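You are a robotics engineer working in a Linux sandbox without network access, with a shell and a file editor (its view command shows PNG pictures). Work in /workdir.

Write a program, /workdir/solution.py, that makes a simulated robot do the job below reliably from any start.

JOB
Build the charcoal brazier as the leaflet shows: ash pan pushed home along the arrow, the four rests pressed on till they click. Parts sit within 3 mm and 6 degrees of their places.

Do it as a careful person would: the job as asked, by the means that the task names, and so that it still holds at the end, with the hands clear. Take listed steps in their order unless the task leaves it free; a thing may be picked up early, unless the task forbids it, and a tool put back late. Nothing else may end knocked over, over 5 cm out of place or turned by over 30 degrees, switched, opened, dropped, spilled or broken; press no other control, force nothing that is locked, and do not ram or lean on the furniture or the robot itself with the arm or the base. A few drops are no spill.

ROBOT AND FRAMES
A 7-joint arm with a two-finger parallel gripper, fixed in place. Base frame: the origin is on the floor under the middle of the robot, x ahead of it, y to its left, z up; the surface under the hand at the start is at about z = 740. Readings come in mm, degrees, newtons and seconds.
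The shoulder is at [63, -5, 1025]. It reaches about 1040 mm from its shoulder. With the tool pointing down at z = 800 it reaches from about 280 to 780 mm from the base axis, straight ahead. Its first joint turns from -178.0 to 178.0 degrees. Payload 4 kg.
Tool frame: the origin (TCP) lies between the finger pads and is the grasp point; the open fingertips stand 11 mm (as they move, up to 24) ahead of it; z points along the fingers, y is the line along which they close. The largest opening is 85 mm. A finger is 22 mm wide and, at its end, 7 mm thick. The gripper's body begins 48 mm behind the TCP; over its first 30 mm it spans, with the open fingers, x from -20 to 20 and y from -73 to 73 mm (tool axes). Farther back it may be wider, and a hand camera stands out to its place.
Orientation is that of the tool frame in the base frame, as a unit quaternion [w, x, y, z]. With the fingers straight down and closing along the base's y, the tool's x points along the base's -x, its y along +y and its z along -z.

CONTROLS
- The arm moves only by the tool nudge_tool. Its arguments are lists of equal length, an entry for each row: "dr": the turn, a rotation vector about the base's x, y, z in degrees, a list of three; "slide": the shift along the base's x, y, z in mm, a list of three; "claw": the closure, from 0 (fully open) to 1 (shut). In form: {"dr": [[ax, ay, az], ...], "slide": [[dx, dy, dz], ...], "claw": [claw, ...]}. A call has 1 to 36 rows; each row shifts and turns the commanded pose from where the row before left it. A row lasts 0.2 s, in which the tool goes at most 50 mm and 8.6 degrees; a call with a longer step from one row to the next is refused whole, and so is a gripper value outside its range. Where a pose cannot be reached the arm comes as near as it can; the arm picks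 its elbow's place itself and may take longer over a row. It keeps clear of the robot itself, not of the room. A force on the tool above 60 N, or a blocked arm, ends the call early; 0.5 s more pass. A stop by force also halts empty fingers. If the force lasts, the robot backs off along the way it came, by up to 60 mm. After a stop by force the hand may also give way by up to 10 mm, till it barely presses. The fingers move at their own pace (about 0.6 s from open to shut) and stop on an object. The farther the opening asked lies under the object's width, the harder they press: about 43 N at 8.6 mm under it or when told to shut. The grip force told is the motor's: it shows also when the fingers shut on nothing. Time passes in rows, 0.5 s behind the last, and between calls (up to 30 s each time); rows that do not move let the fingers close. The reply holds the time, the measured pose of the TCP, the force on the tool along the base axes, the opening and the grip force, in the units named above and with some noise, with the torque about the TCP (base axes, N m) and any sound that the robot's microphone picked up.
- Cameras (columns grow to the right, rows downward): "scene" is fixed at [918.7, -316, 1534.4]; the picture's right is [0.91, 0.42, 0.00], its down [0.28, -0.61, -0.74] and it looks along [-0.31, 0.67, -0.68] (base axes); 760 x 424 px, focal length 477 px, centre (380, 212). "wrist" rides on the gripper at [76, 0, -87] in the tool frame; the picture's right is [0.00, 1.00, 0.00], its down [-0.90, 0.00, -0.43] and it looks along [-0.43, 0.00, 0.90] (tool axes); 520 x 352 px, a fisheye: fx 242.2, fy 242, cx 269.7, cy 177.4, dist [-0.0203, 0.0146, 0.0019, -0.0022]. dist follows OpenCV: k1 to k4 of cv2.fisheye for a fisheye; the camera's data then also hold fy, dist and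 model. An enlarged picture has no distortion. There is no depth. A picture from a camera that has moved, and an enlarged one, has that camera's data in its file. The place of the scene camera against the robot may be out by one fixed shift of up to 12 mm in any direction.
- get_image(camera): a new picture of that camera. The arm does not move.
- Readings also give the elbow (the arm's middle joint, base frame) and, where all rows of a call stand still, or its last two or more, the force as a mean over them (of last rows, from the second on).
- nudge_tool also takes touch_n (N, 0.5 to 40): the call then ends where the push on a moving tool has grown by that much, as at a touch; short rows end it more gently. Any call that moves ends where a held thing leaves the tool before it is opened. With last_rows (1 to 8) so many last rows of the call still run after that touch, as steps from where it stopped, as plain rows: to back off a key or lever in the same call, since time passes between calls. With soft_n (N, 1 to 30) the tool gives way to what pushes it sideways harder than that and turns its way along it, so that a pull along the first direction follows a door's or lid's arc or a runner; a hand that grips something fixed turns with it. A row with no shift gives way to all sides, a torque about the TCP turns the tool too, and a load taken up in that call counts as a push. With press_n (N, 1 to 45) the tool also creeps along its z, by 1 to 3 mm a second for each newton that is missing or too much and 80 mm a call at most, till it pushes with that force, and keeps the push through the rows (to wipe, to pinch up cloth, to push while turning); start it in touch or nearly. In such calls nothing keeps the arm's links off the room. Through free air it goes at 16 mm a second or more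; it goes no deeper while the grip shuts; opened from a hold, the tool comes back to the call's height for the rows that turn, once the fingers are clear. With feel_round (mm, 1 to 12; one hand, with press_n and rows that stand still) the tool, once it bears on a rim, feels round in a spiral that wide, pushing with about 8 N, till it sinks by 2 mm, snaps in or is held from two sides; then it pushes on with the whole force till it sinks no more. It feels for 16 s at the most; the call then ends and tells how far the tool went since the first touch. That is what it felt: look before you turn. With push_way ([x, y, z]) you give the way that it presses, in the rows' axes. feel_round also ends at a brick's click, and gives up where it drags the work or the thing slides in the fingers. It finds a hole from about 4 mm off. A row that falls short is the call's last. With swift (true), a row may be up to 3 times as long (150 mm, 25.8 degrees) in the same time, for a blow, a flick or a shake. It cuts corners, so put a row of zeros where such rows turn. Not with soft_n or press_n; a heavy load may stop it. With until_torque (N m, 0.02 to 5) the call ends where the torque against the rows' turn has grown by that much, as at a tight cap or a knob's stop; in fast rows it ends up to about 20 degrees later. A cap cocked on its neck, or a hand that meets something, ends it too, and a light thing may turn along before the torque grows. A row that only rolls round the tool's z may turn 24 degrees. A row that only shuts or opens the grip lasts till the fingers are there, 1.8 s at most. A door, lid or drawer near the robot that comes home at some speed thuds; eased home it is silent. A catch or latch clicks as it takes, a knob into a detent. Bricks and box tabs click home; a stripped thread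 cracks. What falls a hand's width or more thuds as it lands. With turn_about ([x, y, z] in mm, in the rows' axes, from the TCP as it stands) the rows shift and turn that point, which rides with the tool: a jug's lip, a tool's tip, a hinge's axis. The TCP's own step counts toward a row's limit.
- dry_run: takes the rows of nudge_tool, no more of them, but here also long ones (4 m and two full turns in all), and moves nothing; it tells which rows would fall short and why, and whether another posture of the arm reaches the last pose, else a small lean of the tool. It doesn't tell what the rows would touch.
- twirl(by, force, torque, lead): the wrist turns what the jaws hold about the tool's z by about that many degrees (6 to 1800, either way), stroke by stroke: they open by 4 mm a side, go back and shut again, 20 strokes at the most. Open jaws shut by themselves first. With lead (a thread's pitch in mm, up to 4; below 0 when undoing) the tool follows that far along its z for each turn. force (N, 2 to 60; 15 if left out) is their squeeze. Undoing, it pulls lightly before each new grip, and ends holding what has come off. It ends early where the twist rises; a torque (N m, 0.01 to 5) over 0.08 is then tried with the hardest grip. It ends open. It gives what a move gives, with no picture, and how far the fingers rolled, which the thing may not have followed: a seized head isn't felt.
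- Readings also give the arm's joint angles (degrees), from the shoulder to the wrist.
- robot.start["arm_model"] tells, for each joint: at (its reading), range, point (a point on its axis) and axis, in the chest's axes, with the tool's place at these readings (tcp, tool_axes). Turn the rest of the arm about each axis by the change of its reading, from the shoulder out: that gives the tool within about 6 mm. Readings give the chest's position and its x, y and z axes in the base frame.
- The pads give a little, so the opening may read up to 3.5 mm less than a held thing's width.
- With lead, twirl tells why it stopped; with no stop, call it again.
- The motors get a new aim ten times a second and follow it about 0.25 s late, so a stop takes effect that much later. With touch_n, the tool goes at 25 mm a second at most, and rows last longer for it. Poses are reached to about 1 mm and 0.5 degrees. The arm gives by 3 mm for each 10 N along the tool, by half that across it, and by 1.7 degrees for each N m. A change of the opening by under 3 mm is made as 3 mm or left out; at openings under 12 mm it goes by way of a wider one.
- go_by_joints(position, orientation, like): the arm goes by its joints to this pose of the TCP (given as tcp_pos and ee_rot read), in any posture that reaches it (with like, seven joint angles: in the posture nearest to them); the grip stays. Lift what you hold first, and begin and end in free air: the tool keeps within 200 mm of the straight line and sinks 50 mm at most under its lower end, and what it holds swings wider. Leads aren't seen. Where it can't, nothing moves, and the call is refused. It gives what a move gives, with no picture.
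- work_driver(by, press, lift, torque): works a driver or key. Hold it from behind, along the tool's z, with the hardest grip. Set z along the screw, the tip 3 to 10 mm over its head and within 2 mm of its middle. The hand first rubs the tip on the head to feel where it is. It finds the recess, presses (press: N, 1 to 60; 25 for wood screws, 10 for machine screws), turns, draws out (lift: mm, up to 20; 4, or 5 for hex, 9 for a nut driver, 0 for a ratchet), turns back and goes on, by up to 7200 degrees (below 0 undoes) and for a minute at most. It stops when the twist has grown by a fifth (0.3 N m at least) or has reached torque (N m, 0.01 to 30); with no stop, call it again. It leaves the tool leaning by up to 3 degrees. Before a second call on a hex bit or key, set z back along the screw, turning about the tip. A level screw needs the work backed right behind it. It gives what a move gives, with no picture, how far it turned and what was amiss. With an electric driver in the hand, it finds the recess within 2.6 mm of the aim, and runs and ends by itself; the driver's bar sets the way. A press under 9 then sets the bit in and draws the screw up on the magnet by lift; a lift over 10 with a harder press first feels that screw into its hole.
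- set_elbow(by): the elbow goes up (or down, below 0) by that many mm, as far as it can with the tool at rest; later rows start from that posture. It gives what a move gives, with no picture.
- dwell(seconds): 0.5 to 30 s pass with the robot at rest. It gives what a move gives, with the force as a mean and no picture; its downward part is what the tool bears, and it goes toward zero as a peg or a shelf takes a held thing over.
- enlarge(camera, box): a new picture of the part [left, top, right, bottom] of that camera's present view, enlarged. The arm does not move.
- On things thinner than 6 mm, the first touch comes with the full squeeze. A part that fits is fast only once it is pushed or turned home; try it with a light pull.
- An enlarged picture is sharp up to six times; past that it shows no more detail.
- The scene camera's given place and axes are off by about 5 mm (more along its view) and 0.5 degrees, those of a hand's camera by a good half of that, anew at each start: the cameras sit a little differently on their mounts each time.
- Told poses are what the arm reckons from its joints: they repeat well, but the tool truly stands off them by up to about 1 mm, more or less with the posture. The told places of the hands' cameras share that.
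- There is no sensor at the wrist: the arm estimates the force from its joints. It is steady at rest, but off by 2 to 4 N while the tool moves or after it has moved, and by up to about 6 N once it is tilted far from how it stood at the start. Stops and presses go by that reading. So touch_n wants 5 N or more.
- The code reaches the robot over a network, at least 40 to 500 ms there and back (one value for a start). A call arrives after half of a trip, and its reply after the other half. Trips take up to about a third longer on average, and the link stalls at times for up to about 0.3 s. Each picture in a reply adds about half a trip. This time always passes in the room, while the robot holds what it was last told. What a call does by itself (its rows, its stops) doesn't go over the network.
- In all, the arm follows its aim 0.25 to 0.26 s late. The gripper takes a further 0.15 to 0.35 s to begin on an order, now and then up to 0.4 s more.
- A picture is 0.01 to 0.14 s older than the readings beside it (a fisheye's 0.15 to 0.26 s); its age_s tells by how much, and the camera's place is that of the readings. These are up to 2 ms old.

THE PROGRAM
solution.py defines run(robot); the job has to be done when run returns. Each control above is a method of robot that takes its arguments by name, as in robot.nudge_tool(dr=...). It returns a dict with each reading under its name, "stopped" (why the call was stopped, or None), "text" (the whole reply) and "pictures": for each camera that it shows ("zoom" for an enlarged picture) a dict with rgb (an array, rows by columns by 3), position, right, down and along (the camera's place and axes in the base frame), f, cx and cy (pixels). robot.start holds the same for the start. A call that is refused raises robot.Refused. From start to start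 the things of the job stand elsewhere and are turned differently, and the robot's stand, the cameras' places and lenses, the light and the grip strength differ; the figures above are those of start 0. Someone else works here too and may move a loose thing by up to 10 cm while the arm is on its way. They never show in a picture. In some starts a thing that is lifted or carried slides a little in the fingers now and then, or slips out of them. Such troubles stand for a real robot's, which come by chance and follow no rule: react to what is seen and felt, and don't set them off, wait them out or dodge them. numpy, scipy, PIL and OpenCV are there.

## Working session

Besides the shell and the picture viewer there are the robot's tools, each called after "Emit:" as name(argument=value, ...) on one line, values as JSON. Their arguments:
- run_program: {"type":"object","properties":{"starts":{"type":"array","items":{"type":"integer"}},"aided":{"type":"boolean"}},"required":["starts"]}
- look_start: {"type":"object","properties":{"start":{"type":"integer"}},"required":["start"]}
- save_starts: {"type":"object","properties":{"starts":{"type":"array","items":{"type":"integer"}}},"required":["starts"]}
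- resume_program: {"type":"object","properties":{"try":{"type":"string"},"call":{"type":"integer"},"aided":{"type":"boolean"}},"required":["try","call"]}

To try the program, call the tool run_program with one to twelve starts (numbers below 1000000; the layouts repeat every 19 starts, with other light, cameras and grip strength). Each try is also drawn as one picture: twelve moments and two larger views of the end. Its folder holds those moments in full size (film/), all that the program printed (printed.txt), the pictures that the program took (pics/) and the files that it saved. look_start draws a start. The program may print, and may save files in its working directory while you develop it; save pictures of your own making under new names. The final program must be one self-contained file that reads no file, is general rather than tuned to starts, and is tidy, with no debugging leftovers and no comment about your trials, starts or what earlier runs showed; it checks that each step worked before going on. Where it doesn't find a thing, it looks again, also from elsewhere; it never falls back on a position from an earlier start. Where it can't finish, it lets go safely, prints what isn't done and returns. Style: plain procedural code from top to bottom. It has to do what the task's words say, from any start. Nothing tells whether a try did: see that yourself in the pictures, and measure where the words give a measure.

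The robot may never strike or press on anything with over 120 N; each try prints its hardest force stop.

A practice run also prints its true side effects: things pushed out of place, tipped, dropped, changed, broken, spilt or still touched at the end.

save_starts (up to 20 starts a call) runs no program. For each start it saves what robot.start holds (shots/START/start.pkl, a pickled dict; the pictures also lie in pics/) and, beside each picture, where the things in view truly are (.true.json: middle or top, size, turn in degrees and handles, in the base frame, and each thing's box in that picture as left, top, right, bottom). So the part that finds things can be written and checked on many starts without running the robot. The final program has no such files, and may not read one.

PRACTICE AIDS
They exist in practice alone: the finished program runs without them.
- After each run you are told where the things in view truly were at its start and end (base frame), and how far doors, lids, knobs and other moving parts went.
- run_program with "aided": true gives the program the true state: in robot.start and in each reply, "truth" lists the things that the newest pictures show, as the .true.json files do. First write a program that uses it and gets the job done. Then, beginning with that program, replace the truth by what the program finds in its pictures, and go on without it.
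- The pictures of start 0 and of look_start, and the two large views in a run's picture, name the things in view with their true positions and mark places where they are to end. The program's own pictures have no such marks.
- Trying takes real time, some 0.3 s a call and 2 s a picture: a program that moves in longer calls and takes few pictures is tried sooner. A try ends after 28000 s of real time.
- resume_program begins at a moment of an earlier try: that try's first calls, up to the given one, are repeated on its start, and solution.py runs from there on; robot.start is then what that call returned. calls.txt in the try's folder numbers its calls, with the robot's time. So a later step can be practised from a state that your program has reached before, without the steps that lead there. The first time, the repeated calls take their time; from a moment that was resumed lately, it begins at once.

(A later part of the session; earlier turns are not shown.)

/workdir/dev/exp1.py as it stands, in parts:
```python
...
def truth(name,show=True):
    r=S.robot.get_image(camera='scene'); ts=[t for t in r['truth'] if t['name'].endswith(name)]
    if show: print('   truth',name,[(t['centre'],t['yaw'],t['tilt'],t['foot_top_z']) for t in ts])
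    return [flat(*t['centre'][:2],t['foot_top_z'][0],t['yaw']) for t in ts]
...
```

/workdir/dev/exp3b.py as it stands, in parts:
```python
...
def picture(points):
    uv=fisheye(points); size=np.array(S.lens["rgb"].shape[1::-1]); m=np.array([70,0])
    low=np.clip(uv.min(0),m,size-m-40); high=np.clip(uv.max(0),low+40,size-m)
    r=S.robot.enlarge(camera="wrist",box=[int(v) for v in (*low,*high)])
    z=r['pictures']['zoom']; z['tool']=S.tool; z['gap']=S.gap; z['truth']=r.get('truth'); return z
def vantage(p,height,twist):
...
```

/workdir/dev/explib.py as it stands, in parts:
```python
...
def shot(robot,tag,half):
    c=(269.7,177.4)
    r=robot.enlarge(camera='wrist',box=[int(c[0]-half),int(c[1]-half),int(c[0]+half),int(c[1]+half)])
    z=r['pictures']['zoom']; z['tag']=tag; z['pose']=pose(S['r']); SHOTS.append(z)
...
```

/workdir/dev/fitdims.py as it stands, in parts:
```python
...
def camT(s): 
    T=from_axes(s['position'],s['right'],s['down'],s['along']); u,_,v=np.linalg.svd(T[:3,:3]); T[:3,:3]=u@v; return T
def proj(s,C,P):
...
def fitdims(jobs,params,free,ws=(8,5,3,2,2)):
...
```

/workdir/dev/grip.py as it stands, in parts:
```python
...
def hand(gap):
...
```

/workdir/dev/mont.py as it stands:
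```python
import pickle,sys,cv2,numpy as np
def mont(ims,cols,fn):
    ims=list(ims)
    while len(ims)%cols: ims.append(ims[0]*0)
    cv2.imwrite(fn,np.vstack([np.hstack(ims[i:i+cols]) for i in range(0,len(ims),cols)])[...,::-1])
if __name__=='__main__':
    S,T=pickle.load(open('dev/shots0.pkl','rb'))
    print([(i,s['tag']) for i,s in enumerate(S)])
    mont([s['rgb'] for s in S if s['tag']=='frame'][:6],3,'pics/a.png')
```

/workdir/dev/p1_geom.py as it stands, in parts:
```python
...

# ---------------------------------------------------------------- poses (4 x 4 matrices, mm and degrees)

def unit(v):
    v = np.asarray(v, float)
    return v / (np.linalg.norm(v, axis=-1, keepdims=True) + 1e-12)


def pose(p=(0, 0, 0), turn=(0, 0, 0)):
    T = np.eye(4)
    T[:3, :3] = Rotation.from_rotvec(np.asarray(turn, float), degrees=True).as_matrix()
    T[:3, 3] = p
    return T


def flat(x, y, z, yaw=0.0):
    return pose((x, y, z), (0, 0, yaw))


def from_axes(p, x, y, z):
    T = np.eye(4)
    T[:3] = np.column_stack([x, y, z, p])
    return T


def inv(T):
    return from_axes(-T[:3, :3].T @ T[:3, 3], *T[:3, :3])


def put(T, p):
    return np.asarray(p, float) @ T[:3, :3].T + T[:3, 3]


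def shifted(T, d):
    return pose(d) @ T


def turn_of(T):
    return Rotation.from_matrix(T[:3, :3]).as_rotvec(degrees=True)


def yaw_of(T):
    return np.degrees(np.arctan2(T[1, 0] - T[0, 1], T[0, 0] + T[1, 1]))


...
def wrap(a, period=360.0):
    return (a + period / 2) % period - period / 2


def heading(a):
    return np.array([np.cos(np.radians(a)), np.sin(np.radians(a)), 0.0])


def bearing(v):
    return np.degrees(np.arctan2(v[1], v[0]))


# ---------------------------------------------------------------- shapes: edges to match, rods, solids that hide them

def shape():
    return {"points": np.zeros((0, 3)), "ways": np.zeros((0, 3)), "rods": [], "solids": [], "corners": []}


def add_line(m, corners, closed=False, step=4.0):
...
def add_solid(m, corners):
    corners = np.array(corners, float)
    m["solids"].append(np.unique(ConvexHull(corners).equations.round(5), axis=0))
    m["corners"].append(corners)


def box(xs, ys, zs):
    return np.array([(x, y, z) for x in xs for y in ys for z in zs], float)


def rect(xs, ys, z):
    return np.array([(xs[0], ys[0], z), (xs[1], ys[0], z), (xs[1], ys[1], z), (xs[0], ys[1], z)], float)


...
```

View /workdir/pics/a.png

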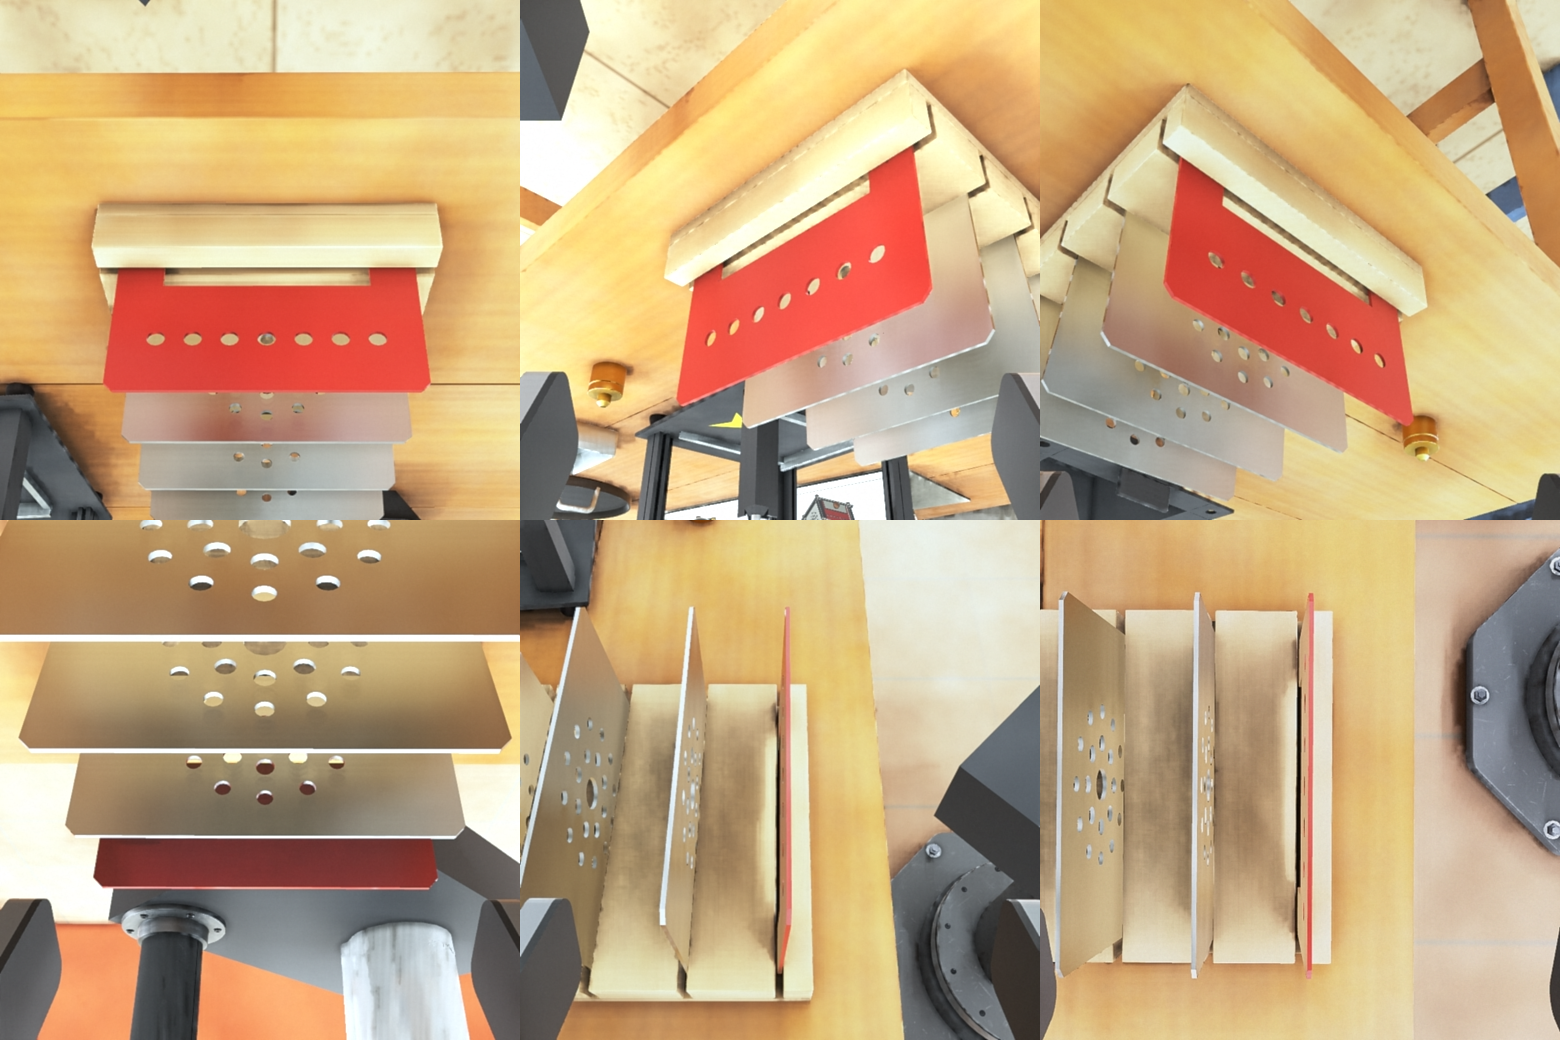

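```bash
cd /workdir; cat > dev/dims3.py <<'E'
exec(open('dev/fitdims.py').read())
S0,T0=pickle.load(open('dev/shots0.pkl','rb')); S8,T8=pickle.load(open('dev/shots8.pkl','rb'))
for S,T in ((S0,T0),(S8,T8)):
    c=np.mean([t['centre'] for t in T if t['name'].split()[-1] in('front','wall')],0)
    P=dict(m0=0,m1=0,m2=0,m3=0,m4=0,m5=0,x=c[0],y=c[1],a=-45,bx=80,by=78,bz=28,sw=1.7,pitch=42,l0=3,l1=-3,l2=3,l3=-3,top=98)
    def rack(p):
        m=shape(); add_line(m,rect((-p['bx'],p['bx']),(-p['by'],p['by']),p['bz']),True,2); add_line(m,rect((-p['bx'],p['bx']),(-p['by'],p['by']),0),True)
        add_solid(m,box((-p['bx'],p['bx']),(-p['by'],p['by']),(0,p['bz'])))
        for k in range(4):
            y=(k-1.5)*p['pitch']; t=y+p['l%d'%k]
            for s in (-1,1):
                for u in (-1,1): add_line(m,[(u*69,y+s*p['sw'],p['bz']),(u*79,y+s*p['sw'],p['bz'])],step=1)
                add_line(m,[(-68,y+s,28),(-68,t+s,p['top']-3),(-65,t+s,p['top']),(65,t+s,p['top']),(68,t+s,p['top']-3),(68,y+s,28)],step=3)
            add_solid(m,np.vstack([box((-68,68),(y-1,y+1),(28,)),box((-68,68),(t-1,t+1),(p['top'],))]))
        return m,flat(p['x'],p['y'],740,p['a'])
    jobs=[(s,rack) for s in S if s['tag']=='front']
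    mount=['m%d'%i for i in range(6)]
    fitdims(jobs,P,mount[:3]+['x','y'],(14,10,8))
    fitdims(jobs,P,mount+['x','y','l0','l1','l2','l3'],(10,8,6))
    ims=fitdims(jobs,P,list(P),(10,8,6,4,3,2))
    mont(ims[:4],4,'pics/a%d.png'%(S is S8))
cv2.imwrite('pics/a.png',np.vstack([cv2.imread('pics/a0.png'),cv2.imread('pics/a1.png')]))
E
python3 dev/dims3.py
```

```text
rms 1.513703397634041 m0=-0.37(0.02) m1=-0.97(0.03) m2=-9.71(0.11) x=280.26(0.03) y=462.81(0.03)
rms 0.8958527218228239 m0=-0.44(0.15) m1=3.43(0.26) m2=-13.25(0.13) m3=0.79(0.04) m4=0.06(0.03) m5=-0.15(0.02) x=281.63(0.03) y=464.46(0.04) l0=-0.17(0.05) l1=-4.61(0.05) l2=2.28(0.07) l3=-9.49(0.79)
rms 0.3059685814493853 m0=-1.13(0.17) m1=-0.93(0.34) m2=-2.55(0.32) m3=0.07(0.06) m4=0.18(0.03) m5=0.19(0.10) x=278.99(0.09) y=461.55(0.10) a=-45.33(0.10) bx=77.32(0.10) by=73.44(0.10) bz=28.21(0.14) sw=1.89(0.04) pitch=39.79(0.06) l0=0.47(0.08) l1=-2.87(0.07) l2=4.74(0.09) l3=5.89(1.22) top=95.21(0.12)
rms 1.5433451182512337 m0=-0.86(0.02) m1=-3.72(0.02) m2=-0.15(0.06) x=244.23(0.03) y=359.40(0.02)
rms 0.995387988860388 m0=-0.27(0.12) m1=-1.10(0.10) m2=-0.86(0.08) m3=0.60(0.02) m4=-0.07(0.03) m5=-0.11(0.01) x=246.11(0.04) y=361.22(0.03) l0=-2.80(0.06) l1=-5.80(0.05) l2=-0.86(0.06) l3=-5.12(0.09)
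rms 0.3592183372096612 m0=-0.62(0.16) m1=-1.78(0.16) m2=-0.09(0.12) m3=0.49(0.03) m4=-0.03(0.04) m5=-0.23(0.03) x=243.97(0.08) y=359.10(0.07) a=-44.84(0.04) bx=78.01(0.06) by=74.32(0.10) bz=27.78(0.09) sw=1.85(0.05) pitch=40.07(0.06) l0=-3.39(0.09) l1=-3.41(0.09) l2=3.14(0.12) l3=0.69(0.18) top=97.66(0.07)
```

View /workdir/pics/a.png

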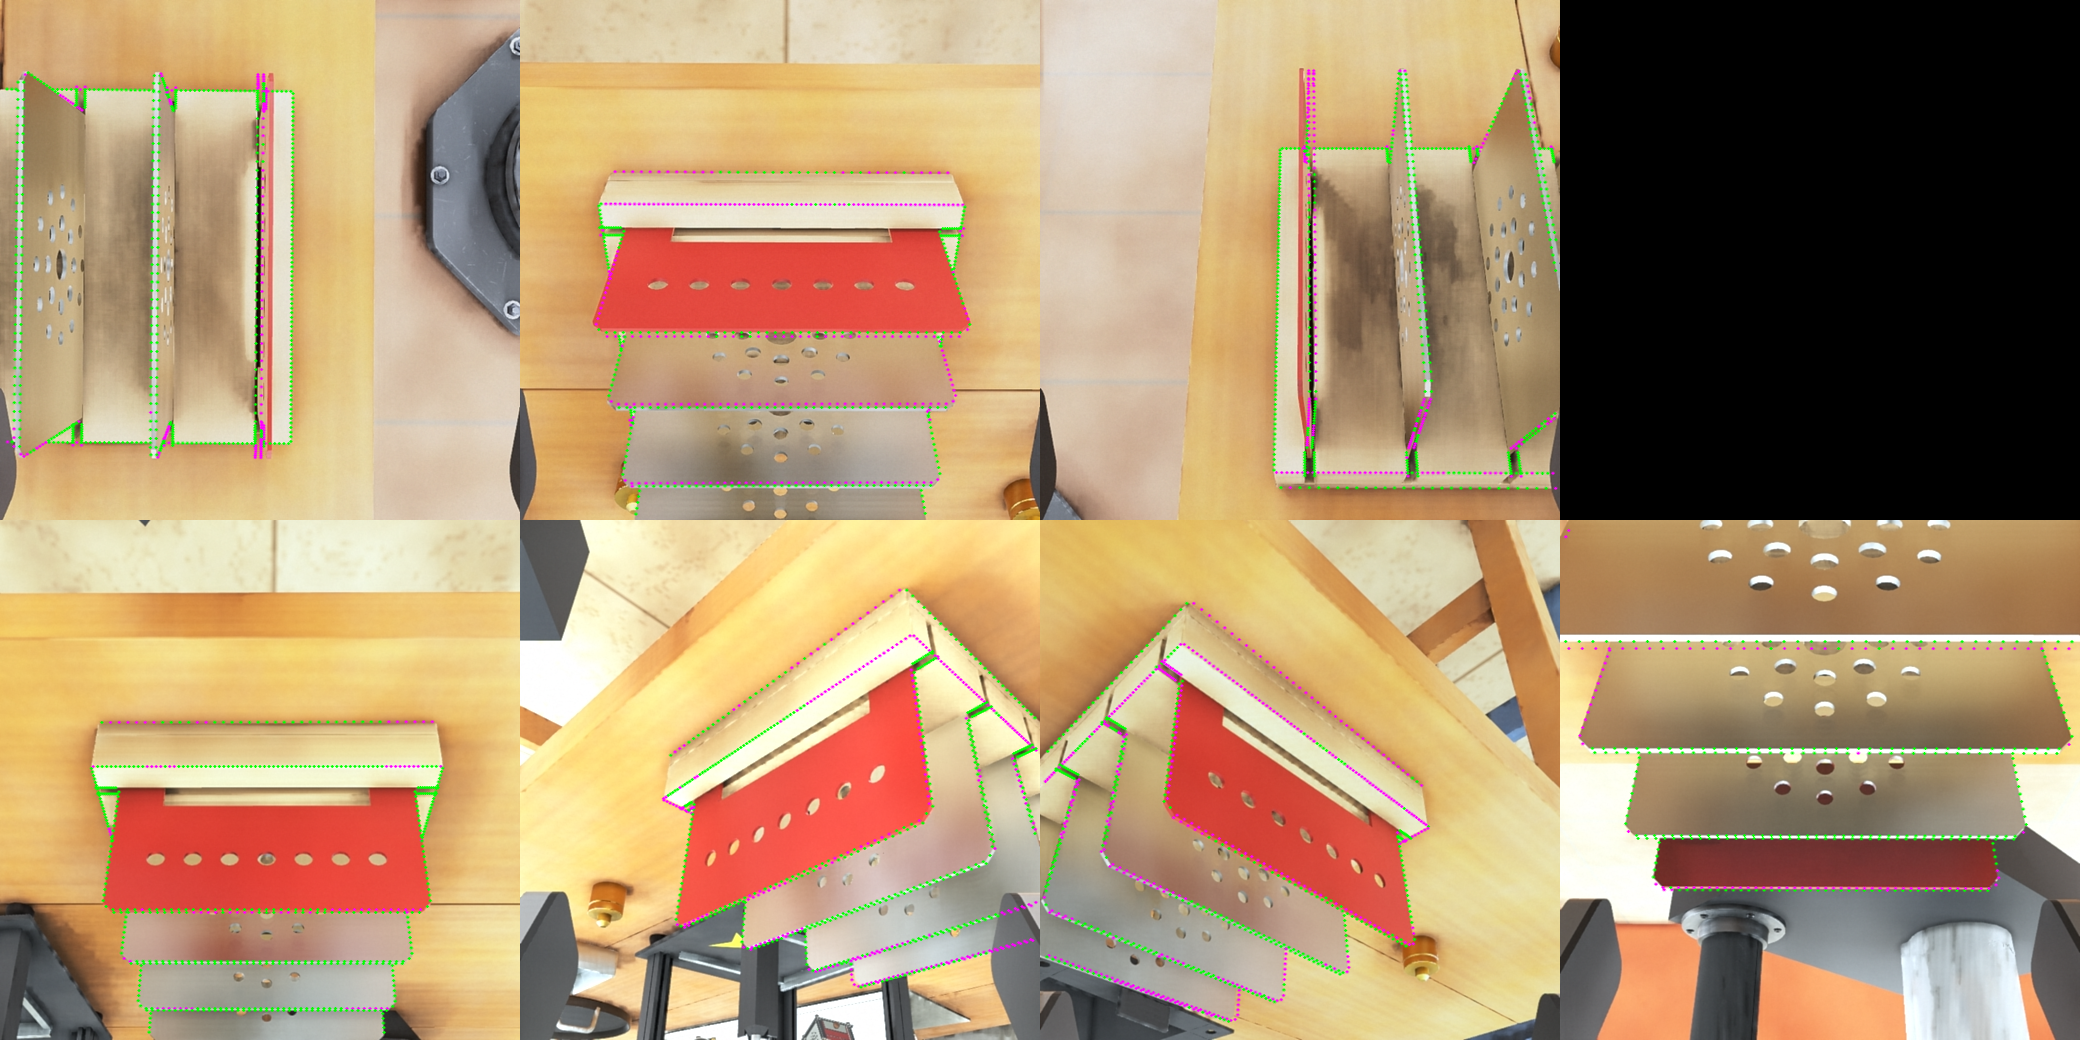

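```bash
cd /workdir
cat > dev/p0_head.py <<'E'
"""Builds the charcoal brazier in the order of its leaflet.

The hand camera finds the parts by their edges and colours. Each part is looked at before it is
gripped, measured again in the fingers, lowered into its place with a force guard, and checked there.
Lengths are in mm and angles in degrees. A part's origin lies under its middle; the frame's arrow
points along its +y.
"""
from functools import lru_cache
from types import SimpleNamespace

import cv2
import numpy as np
from scipy.spatial import ConvexHull
from scipy.spatial.transform import Rotation

TABLE = 740.0
SHOULDER = np.array([60.0, 0.0, 1025.0])
WRIST = 309.5       # from the TCP back to the wrist joint
REACH = 712.0       # from the shoulder to the wrist joint
ROW_TIME = 0.2
GRID = 3.0          # cell of the top views that are searched for parts

S = SimpleNamespace()   # what is known about the robot and the things on the table


E
python3 - <<'E'
s=open('/workdir/dev/p1_geom.py').read()
open('/workdir/dev/old_geom.py','w').write(s)
import re
for f in ('fitdims.py',):
    t=open('/workdir/dev/'+f).read().replace('p1_geom','old_geom'); open('/workdir/dev/'+f,'w').write(t)
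head=s[s.index('# ------'):s.index('# ---------------------------------------------------------------- shapes')]
head=head.replace('''def shifted(T, d):
    return pose(d) @ T
''','''def shifted(T, d):
    return pose(d) @ T


def raised(T, height):
    return shifted(T, (0, 0, height))
''').replace('''def bearing(v):
    return np.degrees(np.arctan2(v[1], v[0]))
''','''def bearing(v):
    return np.degrees(np.arctan2(v[1], v[0]))


def ramp(v, zero, one):
    return np.clip((v - zero) / (one - zero), 0, 1)
''')
body='''# ---------------------------------------------------------------- shapes: edges to match, colours, convex solids

def box(xs, ys, zs):
    return np.array([(x, y, z) for x in xs for y in ys for z in zs], float)


def rect(xs, ys, z):
    return np.array([(xs[0], ys[0], z), (xs[1], ys[0], z), (xs[1], ys[1], z), (xs[0], ys[1], z)], float)


def square(half, z):
    return rect((-half, half), (-half, half), z)


def circle(centre, r, axis=2, n=16):
    a = np.arange(n) * 2 * np.pi / n
    return np.asarray(centre, float) + r * np.roll(np.c_[np.cos(a), np.sin(a), 0 * a], axis + 1, 1)


def along(a, b, step):
    """Points spread evenly between a and b."""
    a, b = np.asarray(a, float), np.asarray(b, float)
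    n = max(1, int(np.linalg.norm(b - a) / step + 0.4))
    return a + (b - a) * (np.arange(n)[:, None] + 0.5) / n


def around(corners, step):
    return np.vstack([along(a, b, step) for a, b in zip(corners, np.roll(corners, -1, 0))])


def shape():
    none = np.zeros((0, 3))
    return SimpleNamespace(points=none, ways=none, radii=np.zeros(0), paints=[], solids=[], hulls=[], skin=none)


def add_edge(m, points, ways, radius=0.0):
    m.points = np.vstack([m.points, points])
    m.ways = np.vstack([m.ways, np.broadcast_to(unit(ways), points.shape)])
    m.radii = np.r_[m.radii, np.broadcast_to(radius, len(points))]


def add_line(m, corners, step=4.0):
    for a, b in zip(corners, corners[1:]):
        add_edge(m, along(a, b, step), np.subtract(b, a))


def add_loop(m, corners, step=4.0):
    add_line(m, [*corners, corners[0]], step)


def add_ring(m, centre, r, axis=2, n=16):
    points = circle(centre, r, axis, n)
    add_edge(m, points, np.cross(np.eye(3)[axis], points - centre))


def add_solid(m, *corners):
    """Adds the corners' hull as planes, and points along its edges as the shape's skin."""
    corners = np.vstack(corners).astype(float)
    hull = ConvexHull(corners)
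    m.solids.append(np.unique(hull.equations.round(4), axis=0))
    m.hulls.append(corners)
    skin = [m.skin, corners]
    for face, (ends, others) in enumerate(zip(hull.simplices, hull.neighbors)):
        for k, other in enumerate(others):
            a, b = corners[np.delete(ends, k)]
            if other > face and np.linalg.norm(a - b) > 12 and hull.equations[face, :3] @ hull.equations[other, :3] < 0.99:
                skin.append(along(a, b, 10))
    m.skin = np.vstack(skin)


def add_rod(m, a, b, r, step=2.0):
    for side in (-r, r):
        add_edge(m, along(a, b, step), np.subtract(b, a), side)
    axis = int(np.argmax(abs(np.subtract(b, a))))
    add_solid(m, circle(a, r, axis, 8), circle(b, r, axis, 8))


def add_slab(m, xs, ys, zs, step=4.0):
    for z in zs:
        add_loop(m, rect(xs, ys, z), step)
    add_solid(m, box(xs, ys, zs))


def add_paint(m, colour, weight, points):
    m.paints.append((colour, weight, np.asarray(points, float)))


def add_shape(m, part, T, edges=True):
    if edges:
        add_edge(m, put(T, part.points), part.ways @ T[:3, :3].T, part.radii)
    m.solids += [planes @ inv(T) for planes in part.solids]
    m.hulls += [put(T, corners) for corners in part.hulls]
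    m.skin = np.vstack([m.skin, put(T, part.skin)])


def hidden(points, eye, solids):
    """Which points have one of the solids between them and the eye."""
    out = np.zeros(len(points), bool)
    for planes in solids:
        a = points @ planes[:, :3].T + planes[:, 3] + 0.25
        b = planes[:, :3] @ eye + planes[:, 3] + 0.25
        t = a / np.where(abs(a - b) < 1e-9, 1e-9, a - b)
        enter = np.where(a > 0, t, 0).max(1)
        leave = np.where(b > 0, t, 1).min(1)
        out |= (enter < leave) & ~((a > 0) & (b > 0)).any(1)
    return out


def touching(a, A, b, B, margin):
    """Whether shape a at pose A and shape b at pose B come within about margin of each other."""
    for m, other, D in ((a, b, inv(B) @ A), (b, a, inv(A) @ B)):
        points = put(D, m.skin)
        points = points[((points > other.skin.min(0) - margin) & (points < other.skin.max(0) + margin)).all(1)]
        if not len(points):
            continue
        for planes in other.solids:
            if ((points @ planes[:, :3].T + planes[:, 3]).max(1) < margin).any():
                return True
    return False


'''
open('/workdir/dev/p1_geom.py','w').write(head+body)
E
cat > dev/p2_parts.py <<'E'
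# ---------------------------------------------------------------- the things of the job

QUARTERS = [flat(0, 0, 0, a) for a in (0, 90, 180, 270)]
SLOTS = [flat(0, y, 8) for y in (-60, -20, 20, 60)]


def pin_shape():
    m = shape()
    add_rod(m, (0, 0, 110), (0, 0, 122), 3, 1.5)
    add_ring(m, (0, 0, 126), 1.3, 2, 6)
    return m


def frame_shape():
    m = shape()
    add_slab(m, (-90, 90), (-90, 90), (12, 18), 5)
    add_loop(m, [(0, -23, 18), (21, -57, 18), (0, -46, 18), (-21, -57, 18)], 2.5)
    add_loop(m, rect((-51, 51), (50, 54), 30))
    for x in (-51.3, -45.3, 45.3, 51.3):
        add_line(m, [(x, -45, 24), (x, 48, 24)])
    for R in QUARTERS:
        add_shape(m, pin_shape(), R @ flat(75, 75, 0))
        add_solid(m, put(R, box((69, 81), (69, 81), (0, 102))), put(R, box((72, 78), (72, 78), (108,))))
        add_solid(m, put(R, box((61, 69), (71, 79), (18, 108))))
        add_solid(m, put(R, box((71, 79), (61, 69), (18, 108))))
        for x, y in ((81, 69), (81, 81), (69, 81)):
            add_line(m, put(R, [(x, y, 25), (x, y, 100)]), 7)
    add_paint(m, "yellow", 0.3, [(0, -34, 18), (0, -40, 18), (-7, -43, 18), (7, -43, 18)])
    add_paint(m, "dark", 0.3, np.vstack([box((-28, 0, 28), (-10, 10, 30), (18,)), around(square(78, 18), 32)]))
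    return m


def panel_shape():
    m = shape()
    for y in (-1, 1):
        add_line(m, [(-68, y, 3), (-68, y, 87), (-65, y, 90), (65, y, 90), (68, y, 87), (68, y, 3)], 3)
    for x, z in ((-68, 87), (-65, 90), (65, 90), (68, 87), (-68, 3), (68, 3)):
        add_line(m, [(x, -0.6, z), (x, 0.6, z)], 0.3)
    add_solid(m, box((-68, 68), (-1, 1), (3, 87)), box((-65, 65), (-1, 1), (0, 90)))
    return m


def rack_shape(full):
    m = shape()
    add_slab(m, (-78, 78), (-74.3, 74.3), (0, 28))
    for slot in SLOTS:
        for x, y, z in box((-74, 74), (-1.85, 1.85), (20,)):
            add_line(m, put(slot, [(x - 4, y, z), (x + 4, y, z)]), 2)
        if full:
            add_shape(m, panel_shape(), slot)
    add_paint(m, "wood", -0.3, box((-72, -40, 0, 40, 72), (-68, -40, 0, 40, 68), (28,)))
    add_paint(m, "dark", -0.3, box((-72, 72), (-68, -40, 0, 40, 68), (28,)))
    add_paint(m, "wood", 0.2, around(square(100, 0), 40))
    return m


def pan_shape():
    m = shape()
    add_slab(m, (-44, 44), (-48, 76.5), (0, 24))
    add_loop(m, rect((-41.4, 41.4), (-45.4, 73.9), 24))
    add_slab(m, (-53, 53), (-51.7, -49), (0, 35))
    for x in (-53, 53):
        add_line(m, [(x, -51.7, 0), (x, -51.7, 35)])
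    add_rod(m, (0, -62, 19), (0, -74, 19), 12)
    add_ring(m, (0, -76.5, 19), 11, 1)
    add_paint(m, "pale", 0.4, box((-25, 0, 25), (-28, 0, 28, 56), (12,)))
    add_paint(m, "wood", -0.15, box((-5, 5), (-63, -70), (27,)))
    add_paint(m, "pale", -0.3, around(rect((-62, 62), (-64, 94), 12), 40))
    return m


def bowl_shape():
    m = shape()
    for half, z in ((88, 52), (88, 49), (62, 52), (31, 3)):
        add_loop(m, square(half, z))
    for R in QUARTERS:
        add_ring(m, put(R, (75, 75, 52)), 4.3, 2, 12)
        add_solid(m, put(R, box((62, 88), (-88, 88), (49, 52))))
        add_solid(m, put(R, box((62, 65), (-62, 62), (49,))), put(R, box((39, 42), (-39, 39), (0,))))
    for R in QUARTERS[::2]:
        add_loop(m, put(R, rect((84, 88), (-22, 22), 70)), 2)
        add_solid(m, put(R, box((84, 88), (-22, 22), (52, 70))))
        for x, y, z in put(R, rect((84, 88), (-22, 22), 52)):
            add_line(m, [(x, y, z), (x, y, 70)], 3)
    add_paint(m, "dark", 0.4, np.vstack([around(square(76, 52), 30), around(square(50, 28), 33)]))
    add_paint(m, "dark", -0.3, around(square(108, 52), 36))
    return m


def grate_shape():
    m = shape()
    add_slab(m, (-38, 38), (-38, 38), (0, 6), 3)
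    for k in range(-3, 3):
        add_loop(m, rect((11.7 * k + 3, 11.7 * k + 8.7), (-32, 32), 6))
    add_rod(m, (0, 0, 8), (0, 0, 32), 8, 3)
    add_ring(m, (0, 0, 32), 8, 2, 20)
    add_paint(m, "wood", -0.3, box((-30, -10, 10, 30), (-30, -10, 10, 30), (6,)))
    add_paint(m, "wood", 0.3, around(square(52, 0), 26))
    return m


def rest_shape():
    m = shape()
    for r, z, n in ((13, 0, 24), (13, 22, 32), (5, 28, 12)):
        add_ring(m, (0, 0, z), r, 2, n)
    add_rod(m, (0, 0, 0), (0, 0, 22), 13)
    add_rod(m, (0, 0, 22), (0, 0, 28), 5)
    add_paint(m, "wood", -0.3, circle((0, 0, 16), 9, 2, 12))
    add_paint(m, "wood", 0.3, circle((0, 0, 10), 30, 2, 16))
    return m


def griddle_shape():
    m = shape()
    for r, z in ((99, 0), (99, 12), (97, 12)):
        add_ring(m, (0, 0, z), r, 2, 80)
    add_solid(m, circle((0, 0, 0), 99, 2, 32), circle((0, 0, 12), 99, 2, 32))
    for x in (-1, 1):
        add_rod(m, (97.3 * x, -17, 36.3), (97.3 * x, 17, 36.3), 3, 1.5)
        for y in (-22, 22):
            add_rod(m, (94.3 * x, y, 14), (96.7 * x, y, 31), 3)
    add_paint(m, "dark", 0.4, np.vstack([circle((0, 0, 6), r, 2, 12) for r in (20, 55, 85)]))
    add_paint(m, "dark", -0.3, circle((0, 0, 6), 116, 2, 20))
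    add_paint(m, "pale", 0.2, box((-97.3, 97.3), (-15, -5, 5, 15), (36,)))
    return m


def leaflet_shape():
    m = shape()
    add_loop(m, [(-210, -96, 2), (210, -96, 2), (210, 38, 265), (-210, 38, 265)], 8)
    add_solid(m, box((-210, 210), (-96, 96), (0,)), box((-210, 210), (38,), (265,)))
    slope = [(0, -96 + 0.506 * z, z) for z in (12, 48, 96, 144)]
    add_paint(m, "pale", 0.5, [np.add(p, (x, 0, 0)) for p in slope for x in (-202, -120, -40, 40, 120, 202)])
    add_paint(m, "pale", -0.3, [np.add(p, (x, 0, 0)) for p in slope[:3] for x in (-220, 220)])
    add_paint(m, "wood", 0.3, along((-210, -108, 0), (210, -108, 0), 40))
    return m


@lru_cache(None)
def hand_shape(gap):
    """The gripper, the camera and the wrist in the tool's axes, for an opening in whole mm."""
    m = shape()
    g, tip = gap / 2, fingertip(gap)
    for s in (-1, 1):
        add_solid(m, box((-11, 11), (s * g, s * (g + 7)), (tip - 38, tip)))
        add_solid(m, box((-8, 8), (s * (g + 7), s * (g + 12)), (tip - 6,)),
                  box((-13.5, 13.5), (s * (g + 1), s * (g + 24)), (tip - 38, tip - 54)))
        add_solid(m, box((-19.5, 19.5), (s * g, s * (g + 18)), (tip - 46,)), box((-19.5, 19.5), (s * 6, s * 22), (-85,)))
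        add_solid(m, box((-13.5, 13.5), (s * (g + 12), s * (g + 30)), (tip - 40, tip - 54)),
                  box((-13.5, 13.5), (s * 52, s * (68 + gap / 12)), (-62, -85)))
    add_solid(m, box((-20, 20), (-30, 30), (-48, -80)))
    add_solid(m, box((-38, 38), (-42, 42), (-78, -150)))
    add_solid(m, box((64, 96), (-14, 14), (-80, -115)))
    add_solid(m, box((30, 75), (-48, 48), (-140, -180)))
    add_solid(m, circle((0, 0, -150), 48, 2, 8), circle((0, 0, -WRIST - 50), 48, 2, 8))
    return m


def fingertip(gap):
    """How far the fingertips stand ahead of the TCP."""
    return 24 - 13 * (min(gap, 85) / 85) ** 2.2


SHAPES = {"frame": frame_shape(), "rack": rack_shape(True), "wall": panel_shape(), "front": panel_shape(),
          "pan": pan_shape(), "bowl": bowl_shape(), "grate": grate_shape(), "rest": rest_shape(),
          "griddle": griddle_shape(), "leaflet": leaflet_shape()}
# The least turn after which a thing looks the same (0: any turn).
PERIOD = {"frame": 360, "rack": 180, "wall": 180, "front": 180, "pan": 360, "bowl": 180, "grate": 180,
          "rest": 0, "griddle": 180, "leaflet": 360}


E
cat > dev/p3_vision.py <<'E'
# ---------------------------------------------------------------- pictures

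def told_pose(shot):
    u, _, v = np.linalg.svd(np.column_stack([shot["right"], shot["down"], shot["along"]]))
    return from_axes(shot["position"], *(u @ v).T)


def fisheye(points, tool):
    """Where points lie in the hand camera's own picture."""
    q = put(inv(tool @ S.mount), points)
    r = np.hypot(q[:, 0], q[:, 1]) + 1e-9
    a = np.minimum(np.arctan2(r, q[:, 2]), 1.5)
    a = a * np.polyval([*S.lens["dist"][::-1], 1], a * a)
    return q[:, :2] * (a / r)[:, None] * (S.lens["f"], S.lens["fy"]) + (S.lens["cx"], S.lens["cy"])


def picture(points):
    """An enlarged picture of the hand camera that takes in the points as far as it can."""
    uv = fisheye(points, S.tool)
    first = np.array([60, 0])
    last = np.array(S.lens["rgb"].shape[1::-1]) - first
    low = np.clip(uv.min(0) - 8, first, last - 60)
    high = np.clip(uv.max(0) + 8, low + 60, last)
    return view_of(S.robot.enlarge(camera="wrist", box=[int(v) for v in (*low, *high)])["pictures"]["zoom"])


def view_of(shot):
    rgb = shot["rgb"].astype(np.float32)
    view = SimpleNamespace(told=told_pose(shot), f=shot["f"], centre=np.array([shot["cx"], shot["cy"]]),
                           size=np.array(rgb.shape[1::-1]), tool=S.tool, hand=hand_shape(round(S.gap)),
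                           tone=cv2.GaussianBlur(16 * np.sqrt(rgb + 4), (0, 0), 0.6), colours=colours(rgb))
    covered = np.zeros(rgb.shape[:2], np.uint8)
    for corners in view.hand.hulls[:FINGER_SOLIDS]:
        uv, depth = project(view, put(S.tool, corners))
        cv2.fillConvexPoly(covered, cv2.convexHull(uv[depth > 1].astype(np.int32)), 1)
    view.free = 1 - cv2.dilate(covered, np.ones((9, 9))).astype(np.float32)
    return view


def colours(rgb):
    """How well each pixel fits each colour, from -1 to 1. Brightness is judged against the table's wood."""
    r, g, b = np.moveaxis(cv2.GaussianBlur(rgb, (0, 0), 0.7), 2, 0)
    warmth, hue = (r - b) / (r + 20), (g - b) / np.maximum(r - b, 10)
    wooden = ramp(warmth, 0.28, 0.4) * ramp(hue, 0.15, 0.3)
    light = (r + g) / (np.median((r + g)[wooden > 0.9]) if (wooden > 0.9).sum() > 2000 else 380)
    fits = {"wood": wooden * ramp(light, 0.62, 0.85), "dark": ramp(light, 0.7, 0.5),
            "pale": ramp(warmth, 0.25, 0.12) * ramp(light, 0.55, 0.75),
            "red": ramp(warmth, 0.3, 0.45) * ramp(hue, 0.22, 0.1),
            "yellow": ramp(warmth, 0.25, 0.45) * ramp(hue, 0.65, 0.8)}
    return {name: (2 * share - 1).astype(np.float32) for name, share in fits.items()}


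def camera(view):
    return view.told @ S.trim


def project(view, points):
    q = put(inv(camera(view)), points)
    return q[..., :2] / np.maximum(q[..., 2:], 1) * view.f + view.centre, q[..., 2]


def sample(image, uv):
    uv = uv.astype(np.float32)
    return cv2.remap(image, uv[..., 0], uv[..., 1], cv2.INTER_LINEAR)


# ---------------------------------------------------------------- finding a thing on the table

def top_view(views, low, high):
    """Gives a function that returns one layer of the views, as seen from straight above at some height.

    A layer is a colour, or the strength of edges that run at some number of degrees.
    """
    x, y = np.meshgrid(np.arange(low[0], high[0], GRID), np.arange(low[1], high[1], GRID))

    @lru_cache(None)
    def level(z):
        points = np.dstack([x, y, 0 * x + TABLE + z])
        sums, total = 0, 1e-6
        for view in views:
            uv, depth = project(view, points)
            eye = camera(view)[:3, 3]
            seen = cv2.erode(sample(view.free, uv) * (depth > 1), np.ones((3, 3))) > 0.99
            weight = (seen * ((eye[2] - TABLE) ** 2 / ((points - eye) ** 2).sum(2)) ** 3).astype(np.float32)
            tone = sample(cv2.GaussianBlur(view.tone, (0, 0), 0.3 * GRID * view.f / (eye[2] - TABLE)), uv)
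            gx, gy = cv2.Sobel(tone, -1, 1, 0, ksize=1), cv2.Sobel(tone, -1, 0, 1, ksize=1)
            xx, yy, xy = (cv2.GaussianBlur((a * b).sum(2), (0, 0), 0.6) for a, b in ((gx, gx), (gy, gy), (gx, gy)))
            layers = [(yy - xx) / (xx + yy + 900), -2 * xy / (xx + yy + 900)]
            sums = sums + weight * np.array(layers + [sample(image, uv) for image in view.colours.values()])
            total = total + weight
        return dict(zip(["cos", "sin", *views[0].colours], sums / (total + 0.003)))

    @lru_cache(None)
    def layer(z, what):
        if isinstance(what, str):
            return level(z)[what]
        cos, sin = heading(2 * what)[:2].astype(np.float32)
        return level(z)["cos"] * cos + level(z)["sin"] * sin

    return layer


def search(kind, layer, low, m=None):
    """The best score for a kind of thing at each cell of a top view, with the yaw that gave it."""
    m = m or SHAPES[kind]
    level = (abs(m.ways[:, 2]) < 0.1) & (m.radii == 0) & ~hidden(m.points, np.array([0, 0, 500]), m.solids)
    keep = np.flatnonzero(level)[::max(1, level.sum() // 110)]
    marks = [(p, bearing(way), 1 / len(keep)) for p, way in zip(m.points[keep], m.ways[keep])]
    marks += [(p, colour, weight / len(points)) for colour, weight, points in m.paints for p in points]
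    radius = max(np.hypot(*p[:2]) for p, _, _ in marks)
    pad = int(radius / GRID) + 2
    rows, columns = layer(0, "wood").shape
    best = np.full((rows - 2 * pad, columns - 2 * pad), -9, np.float32)
    yaws = np.zeros_like(best)
    for yaw in np.linspace(0, PERIOD[kind], int(np.radians(PERIOD[kind]) * radius / 9) + 1, endpoint=False):
        score = np.zeros_like(best)
        cells = pad + np.rint(put(flat(0, 0, 0, yaw), [p for p, _, _ in marks]) / GRID).astype(int)
        for (p, what, weight), (u, v, _) in zip(marks, cells):
            image = layer(6 * round(p[2] / 6), what if isinstance(what, str) else 15 * round((what + yaw) / 15) % 180)
            cv2.scaleAdd(image[v:v + len(best), u:u + best.shape[1]], weight, score, score)
        yaws[score > best] = yaw
        best = np.maximum(best, score)
    peaks = np.argwhere(best == cv2.dilate(best, np.ones((9, 9))))
    peaks = sorted(peaks, key=lambda cell: -best[tuple(cell)])[:30]
    return [(float(best[v, u]), flat(*(low + GRID * (pad + np.array([u, v]))), TABLE, yaws[v, u])) for v, u in peaks]


E
cat > dev/lib.py <<'E'
import pickle,glob,sys,time,json
src=''.join(open(f).read() for f in sorted(glob.glob('/workdir/dev/p[0-9]_*.py')))
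exec(compile(src,'SRC','exec'))
sys.path.insert(0,'/workdir/dev')
from mont import mont
np.set_printoptions(precision=2,suppress=True,linewidth=200)
FINGER_SOLIDS=9
SURVEYS=sorted(glob.glob('/workdir/runs/01[12]_start*/survey.pkl'),key=lambda f:int(f.split('start')[1].split('/')[0]))
def load(f):
    n=int(f.split('start')[1].split('/')[0]); shots=pickle.load(open(f,'rb')); S.trim=np.eye(4); V=[]; truth=[]
    for z in shots:
        S.tool=z['tool']; S.gap=z['gap']; v=view_of(z); v.rgb=z['rgb']; V.append(v)
        for t in z['truth']:
            if not any(np.linalg.norm(np.subtract(t['centre'],u['centre']))<5 for u in truth): truth.append(t)
    T={}
    for t in truth: T.setdefault(t['name'].split()[-1],[]).append(flat(*t['centre'][:2],740,t['yaw']))
    p=np.mean([t[:3,3] for t in T['front']+T['wall']],0); T['rack']=[flat(*p,yaw_of(T['front'][0]))]
    return n,V,T
E
cat > dev/t_search.py <<'E'
exec(open('/workdir/dev/lib.py').read())
kinds=sys.argv[2].split(',')
for f in SURVEYS[slice(*eval(sys.argv[1]))]:
    n,V,T=load(f); t0=time.time()
    low,high=np.array([-200,-800.]),np.array([1250,1150.])
    layer=top_view(V[:5],low,high); s='%d'%n
    for k in kinds:
        c=search(k,layer,low); tr=T.get(k,[])
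        good=[(sc,min((np.linalg.norm(P[:2,3]-G[:2,3]),wrap(yaw_of(P)-yaw_of(G),PERIOD[k] or 1e-3)) for G in tr)) for sc,P in c] if tr else [(c[0][0],(0,0))]+[(sc,(99,0)) for sc,P in c if np.linalg.norm(P[:2,3]-c[0][1][:2,3])>60]
        hit=[(sc,e) for sc,e in good if e[0]<15][:max(1,len(tr))]; miss=[sc for sc,e in good if e[0]>40]+[0]
        s+=' | %s '%k+' '.join('%.2f(%.0f,%.0f)'%(sc,*e) for sc,e in hit)+' /%.2f'%miss[0]
    print(s,'%.0fs'%(time.time()-t0),flush=True)
E
python3 dev/t_search.py "(0,2)" frame,rack,pan,bowl,grate,griddle,rest,leaflet
```

```text
19 | frame 1.22(2,1) /0.57 | rack 1.05(1,-3) /0.87 | pan 1.34(4,-2) /0.95 | bowl 1.17(2,0) /0.80 | grate 1.26(2,-6) /0.54 | griddle 1.55(0,3) /0.63 | rest 0.97(2,-0) 0.90(1,-0) 0.82(4,-0) 0.51(3,0) /0.54 | leaflet 1.13(1,1) /0.92 14s
20 | frame 1.23(1,-0) /0.56 | rack 1.18(3,1) /0.86 | pan 1.52(4,2) /1.04 | bowl 1.14(5,1) /0.85 | grate 1.11(2,4) /0.54 | griddle 1.51(1,-1) /0.62 | rest 0.93(4,-0) 0.86(3,0) 0.74(11,0) 0.42(3,-0) /0.66 | leaflet 1.29(6,-0) /0.93 14s
```

```bash
cd /workdir; export OMP_NUM_THREADS=1 OPENBLAS_NUM_THREADS=1; (python3 dev/t_search.py "(2,8)" frame,rack,pan,bowl,grate,griddle,rest,leaflet > /tmp/a.txt &  python3 dev/t_search.py "(8,14)" frame,rack,pan,bowl,grate,griddle,rest,leaflet > /tmp/b.txt; wait); cat /tmp/a.txt /tmp/b.txt
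cat > dev/t_rests.py <<'E'
exec(open('/workdir/dev/lib.py').read())
ims=[]
for f in SURVEYS:
    n,V,T=load(f)
    for G in T['rest']:
        p=put(G,(0,0,15)); v=min((v for v in V[:5] if sample(v.free,project(v,p[None,None])[0])[0,0]>.9),key=lambda v:np.linalg.norm(camera(v)[:3,3]-p))
        uv=project(v,p)[0]; ims.append(cv2.resize(cv2.getRectSubPix(v.rgb,(44,44),tuple(uv)),None,fx=3,fy=3,interpolation=cv2.INTER_CUBIC))
mont(ims,12,'pics/a.png')
E
python3 dev/t_rests.py
```

```text
21 | frame 1.16(2,1) /0.51 | rack 1.07(3,1) /0.87 | pan 1.48(2,2) /1.12 | bowl 1.21(2,-0) /0.80 | grate 1.21(2,5) /0.61 | griddle 1.55(2,2) /0.89 | rest 0.80(4,-0) 0.65(4,0) 0.47(4,-0) 0.44(5,0) /0.56 | leaflet 1.34(6,1) /0.98 18s
22 | frame 1.25(5,-2) /0.50 | rack 1.08(3,1) /0.89 | pan 1.39(5,-1) /1.07 | bowl 1.27(4,-0) /0.94 | grate 1.20(3,1) /0.53 | griddle 1.62(4,-3) /0.58 | rest 0.97(8,-0) 0.60(5,0) 0.51(1,-0) 0.42(9,0) /0.59 | leaflet 1.35(6,0) /0.92 19s
23 | frame 1.25(2,1) /0.61 | rack 1.11(1,1) /0.84 | pan 1.56(4,3) /1.09 | bowl 1.20(2,-0) /0.80 | grate 1.02(1,1) /0.54 | griddle 1.61(1,1) /0.86 | rest 0.94(4,0) 0.54(7,0) 0.50(11,-0) 0.41(8,0) /0.53 | leaflet 1.26(6,-1) /0.95 17s
24 | frame 1.16(1,1) /0.53 | rack 0.93(3,-2) /0.81 | pan 1.39(4,0) /0.94 | bowl 1.14(4,2) /0.84 | grate 1.08(3,1) /0.48 | griddle 1.48(2,2) /0.57 | rest 0.86(5,-0) 0.85(10,0) 0.66(4,0) 0.50(1,0) /0.51 | leaflet 1.34(1,1) /0.94 16s
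26 | frame 1.20(4,1) /0.50 | rack 0.90(6,1) /0.71 | pan 1.38(5,-4) /0.96 | bowl 1.24(4,1) /0.84 | grate 1.30(1,-3) /0.73 | griddle 1.48(4,-1) /0.61 | rest 0.82(1,-0) 0.71(2,-0) 0.60(9,-0) 0.42(1,0) /0.52 | leaflet 1.40(4,0) /1.04 17s
28 | frame 1.22(2,2) /0.54 | rack 1.12(3,-2) /0.73 | pan 1.42(7,-2) /1.03 | bowl 1.18(1,1) /0.81 | grate 1.22(1,3) /0.65 | griddle 1.61(2,-2) /0.62 | rest 0.78(5,-0) 0.65(4,0) 0.63(2,-0) 0.63(4,0) /0.62 | leaflet 1.45(1,0) /1.00 15s
29 | frame 1.27(5,3) /0.55 | rack 0.95(4,1) /0.91 | pan 1.34(9,7) /0.94 | bowl 1.21(4,1) /0.78 | grate 1.27(6,4) /0.50 | griddle 1.48(8,0) /0.63 | rest 0.82(8,-0) 0.77(9,-0) 0.75(13,-0) 0.51(12,-0) /0.54 | leaflet 1.29(0,0) /1.03 20s
30 | frame 1.24(5,-1) /0.57 | rack 0.96(4,1) /0.73 | pan 1.34(3,1) /0.94 | bowl 1.22(2,-1) /0.87 | grate 1.20(5,-1) /0.66 | griddle 1.55(1,0) /0.62 | rest 0.58(3,0) 0.48(11,-0) 0.44(9,0) 0.37(9,-0) /0.63 | leaflet 0.85(0,0) /0.80 19s
31 | frame 1.21(6,1) /0.59 | rack 1.10(5,1) /0.86 | pan 1.46(8,-3) /0.95 | bowl 1.15(8,2) /0.85 | grate 1.23(6,-1) /0.58 | griddle 1.54(5,1) /0.66 | rest 1.05(4,-0) 0.83(7,0) 0.71(10,0) 0.51(9,-0) /0.72 | leaflet 1.22(3,-1) /0.93 18s
32 | frame 1.13(1,2) /0.47 | rack 0.83(3,2) /0.86 | pan 1.54(2,1) /0.88 | bowl 1.22(1,0) /0.78 | grate 1.22(3,4) /0.53 | griddle 1.56(3,-0) /0.61 | rest 0.91(5,0) 0.88(7,-0) 0.67(9,-0) 0.53(5,-0) /0.53 | leaflet 1.23(2,-1) /0.95 17s
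33 | frame 1.25(4,1) /0.53 | rack 1.01(3,1) /0.85 | pan 1.47(3,-1) /0.98 | bowl 1.10(6,2) /0.77 | grate 1.21(6,0) /0.51 | griddle 1.61(5,-0) /0.65 | rest 0.83(5,0) 0.83(5,0) 0.67(11,-0) 0.55(3,0) /0.51 | leaflet 1.37(0,0) /0.93 17s
34 | frame 1.25(4,-1) /0.56 | rack 1.12(5,1) /0.82 | pan 1.36(8,-1) /1.03 | bowl 1.22(1,1) /0.86 | grate 1.22(3,-4) /0.54 | griddle 1.58(2,-1) /0.64 | rest 1.00(1,0) 0.68(13,-0) 0.59(1,-0) 0.50(3,0) /0.58 | leaflet 1.41(5,-0) /0.97 14s
```

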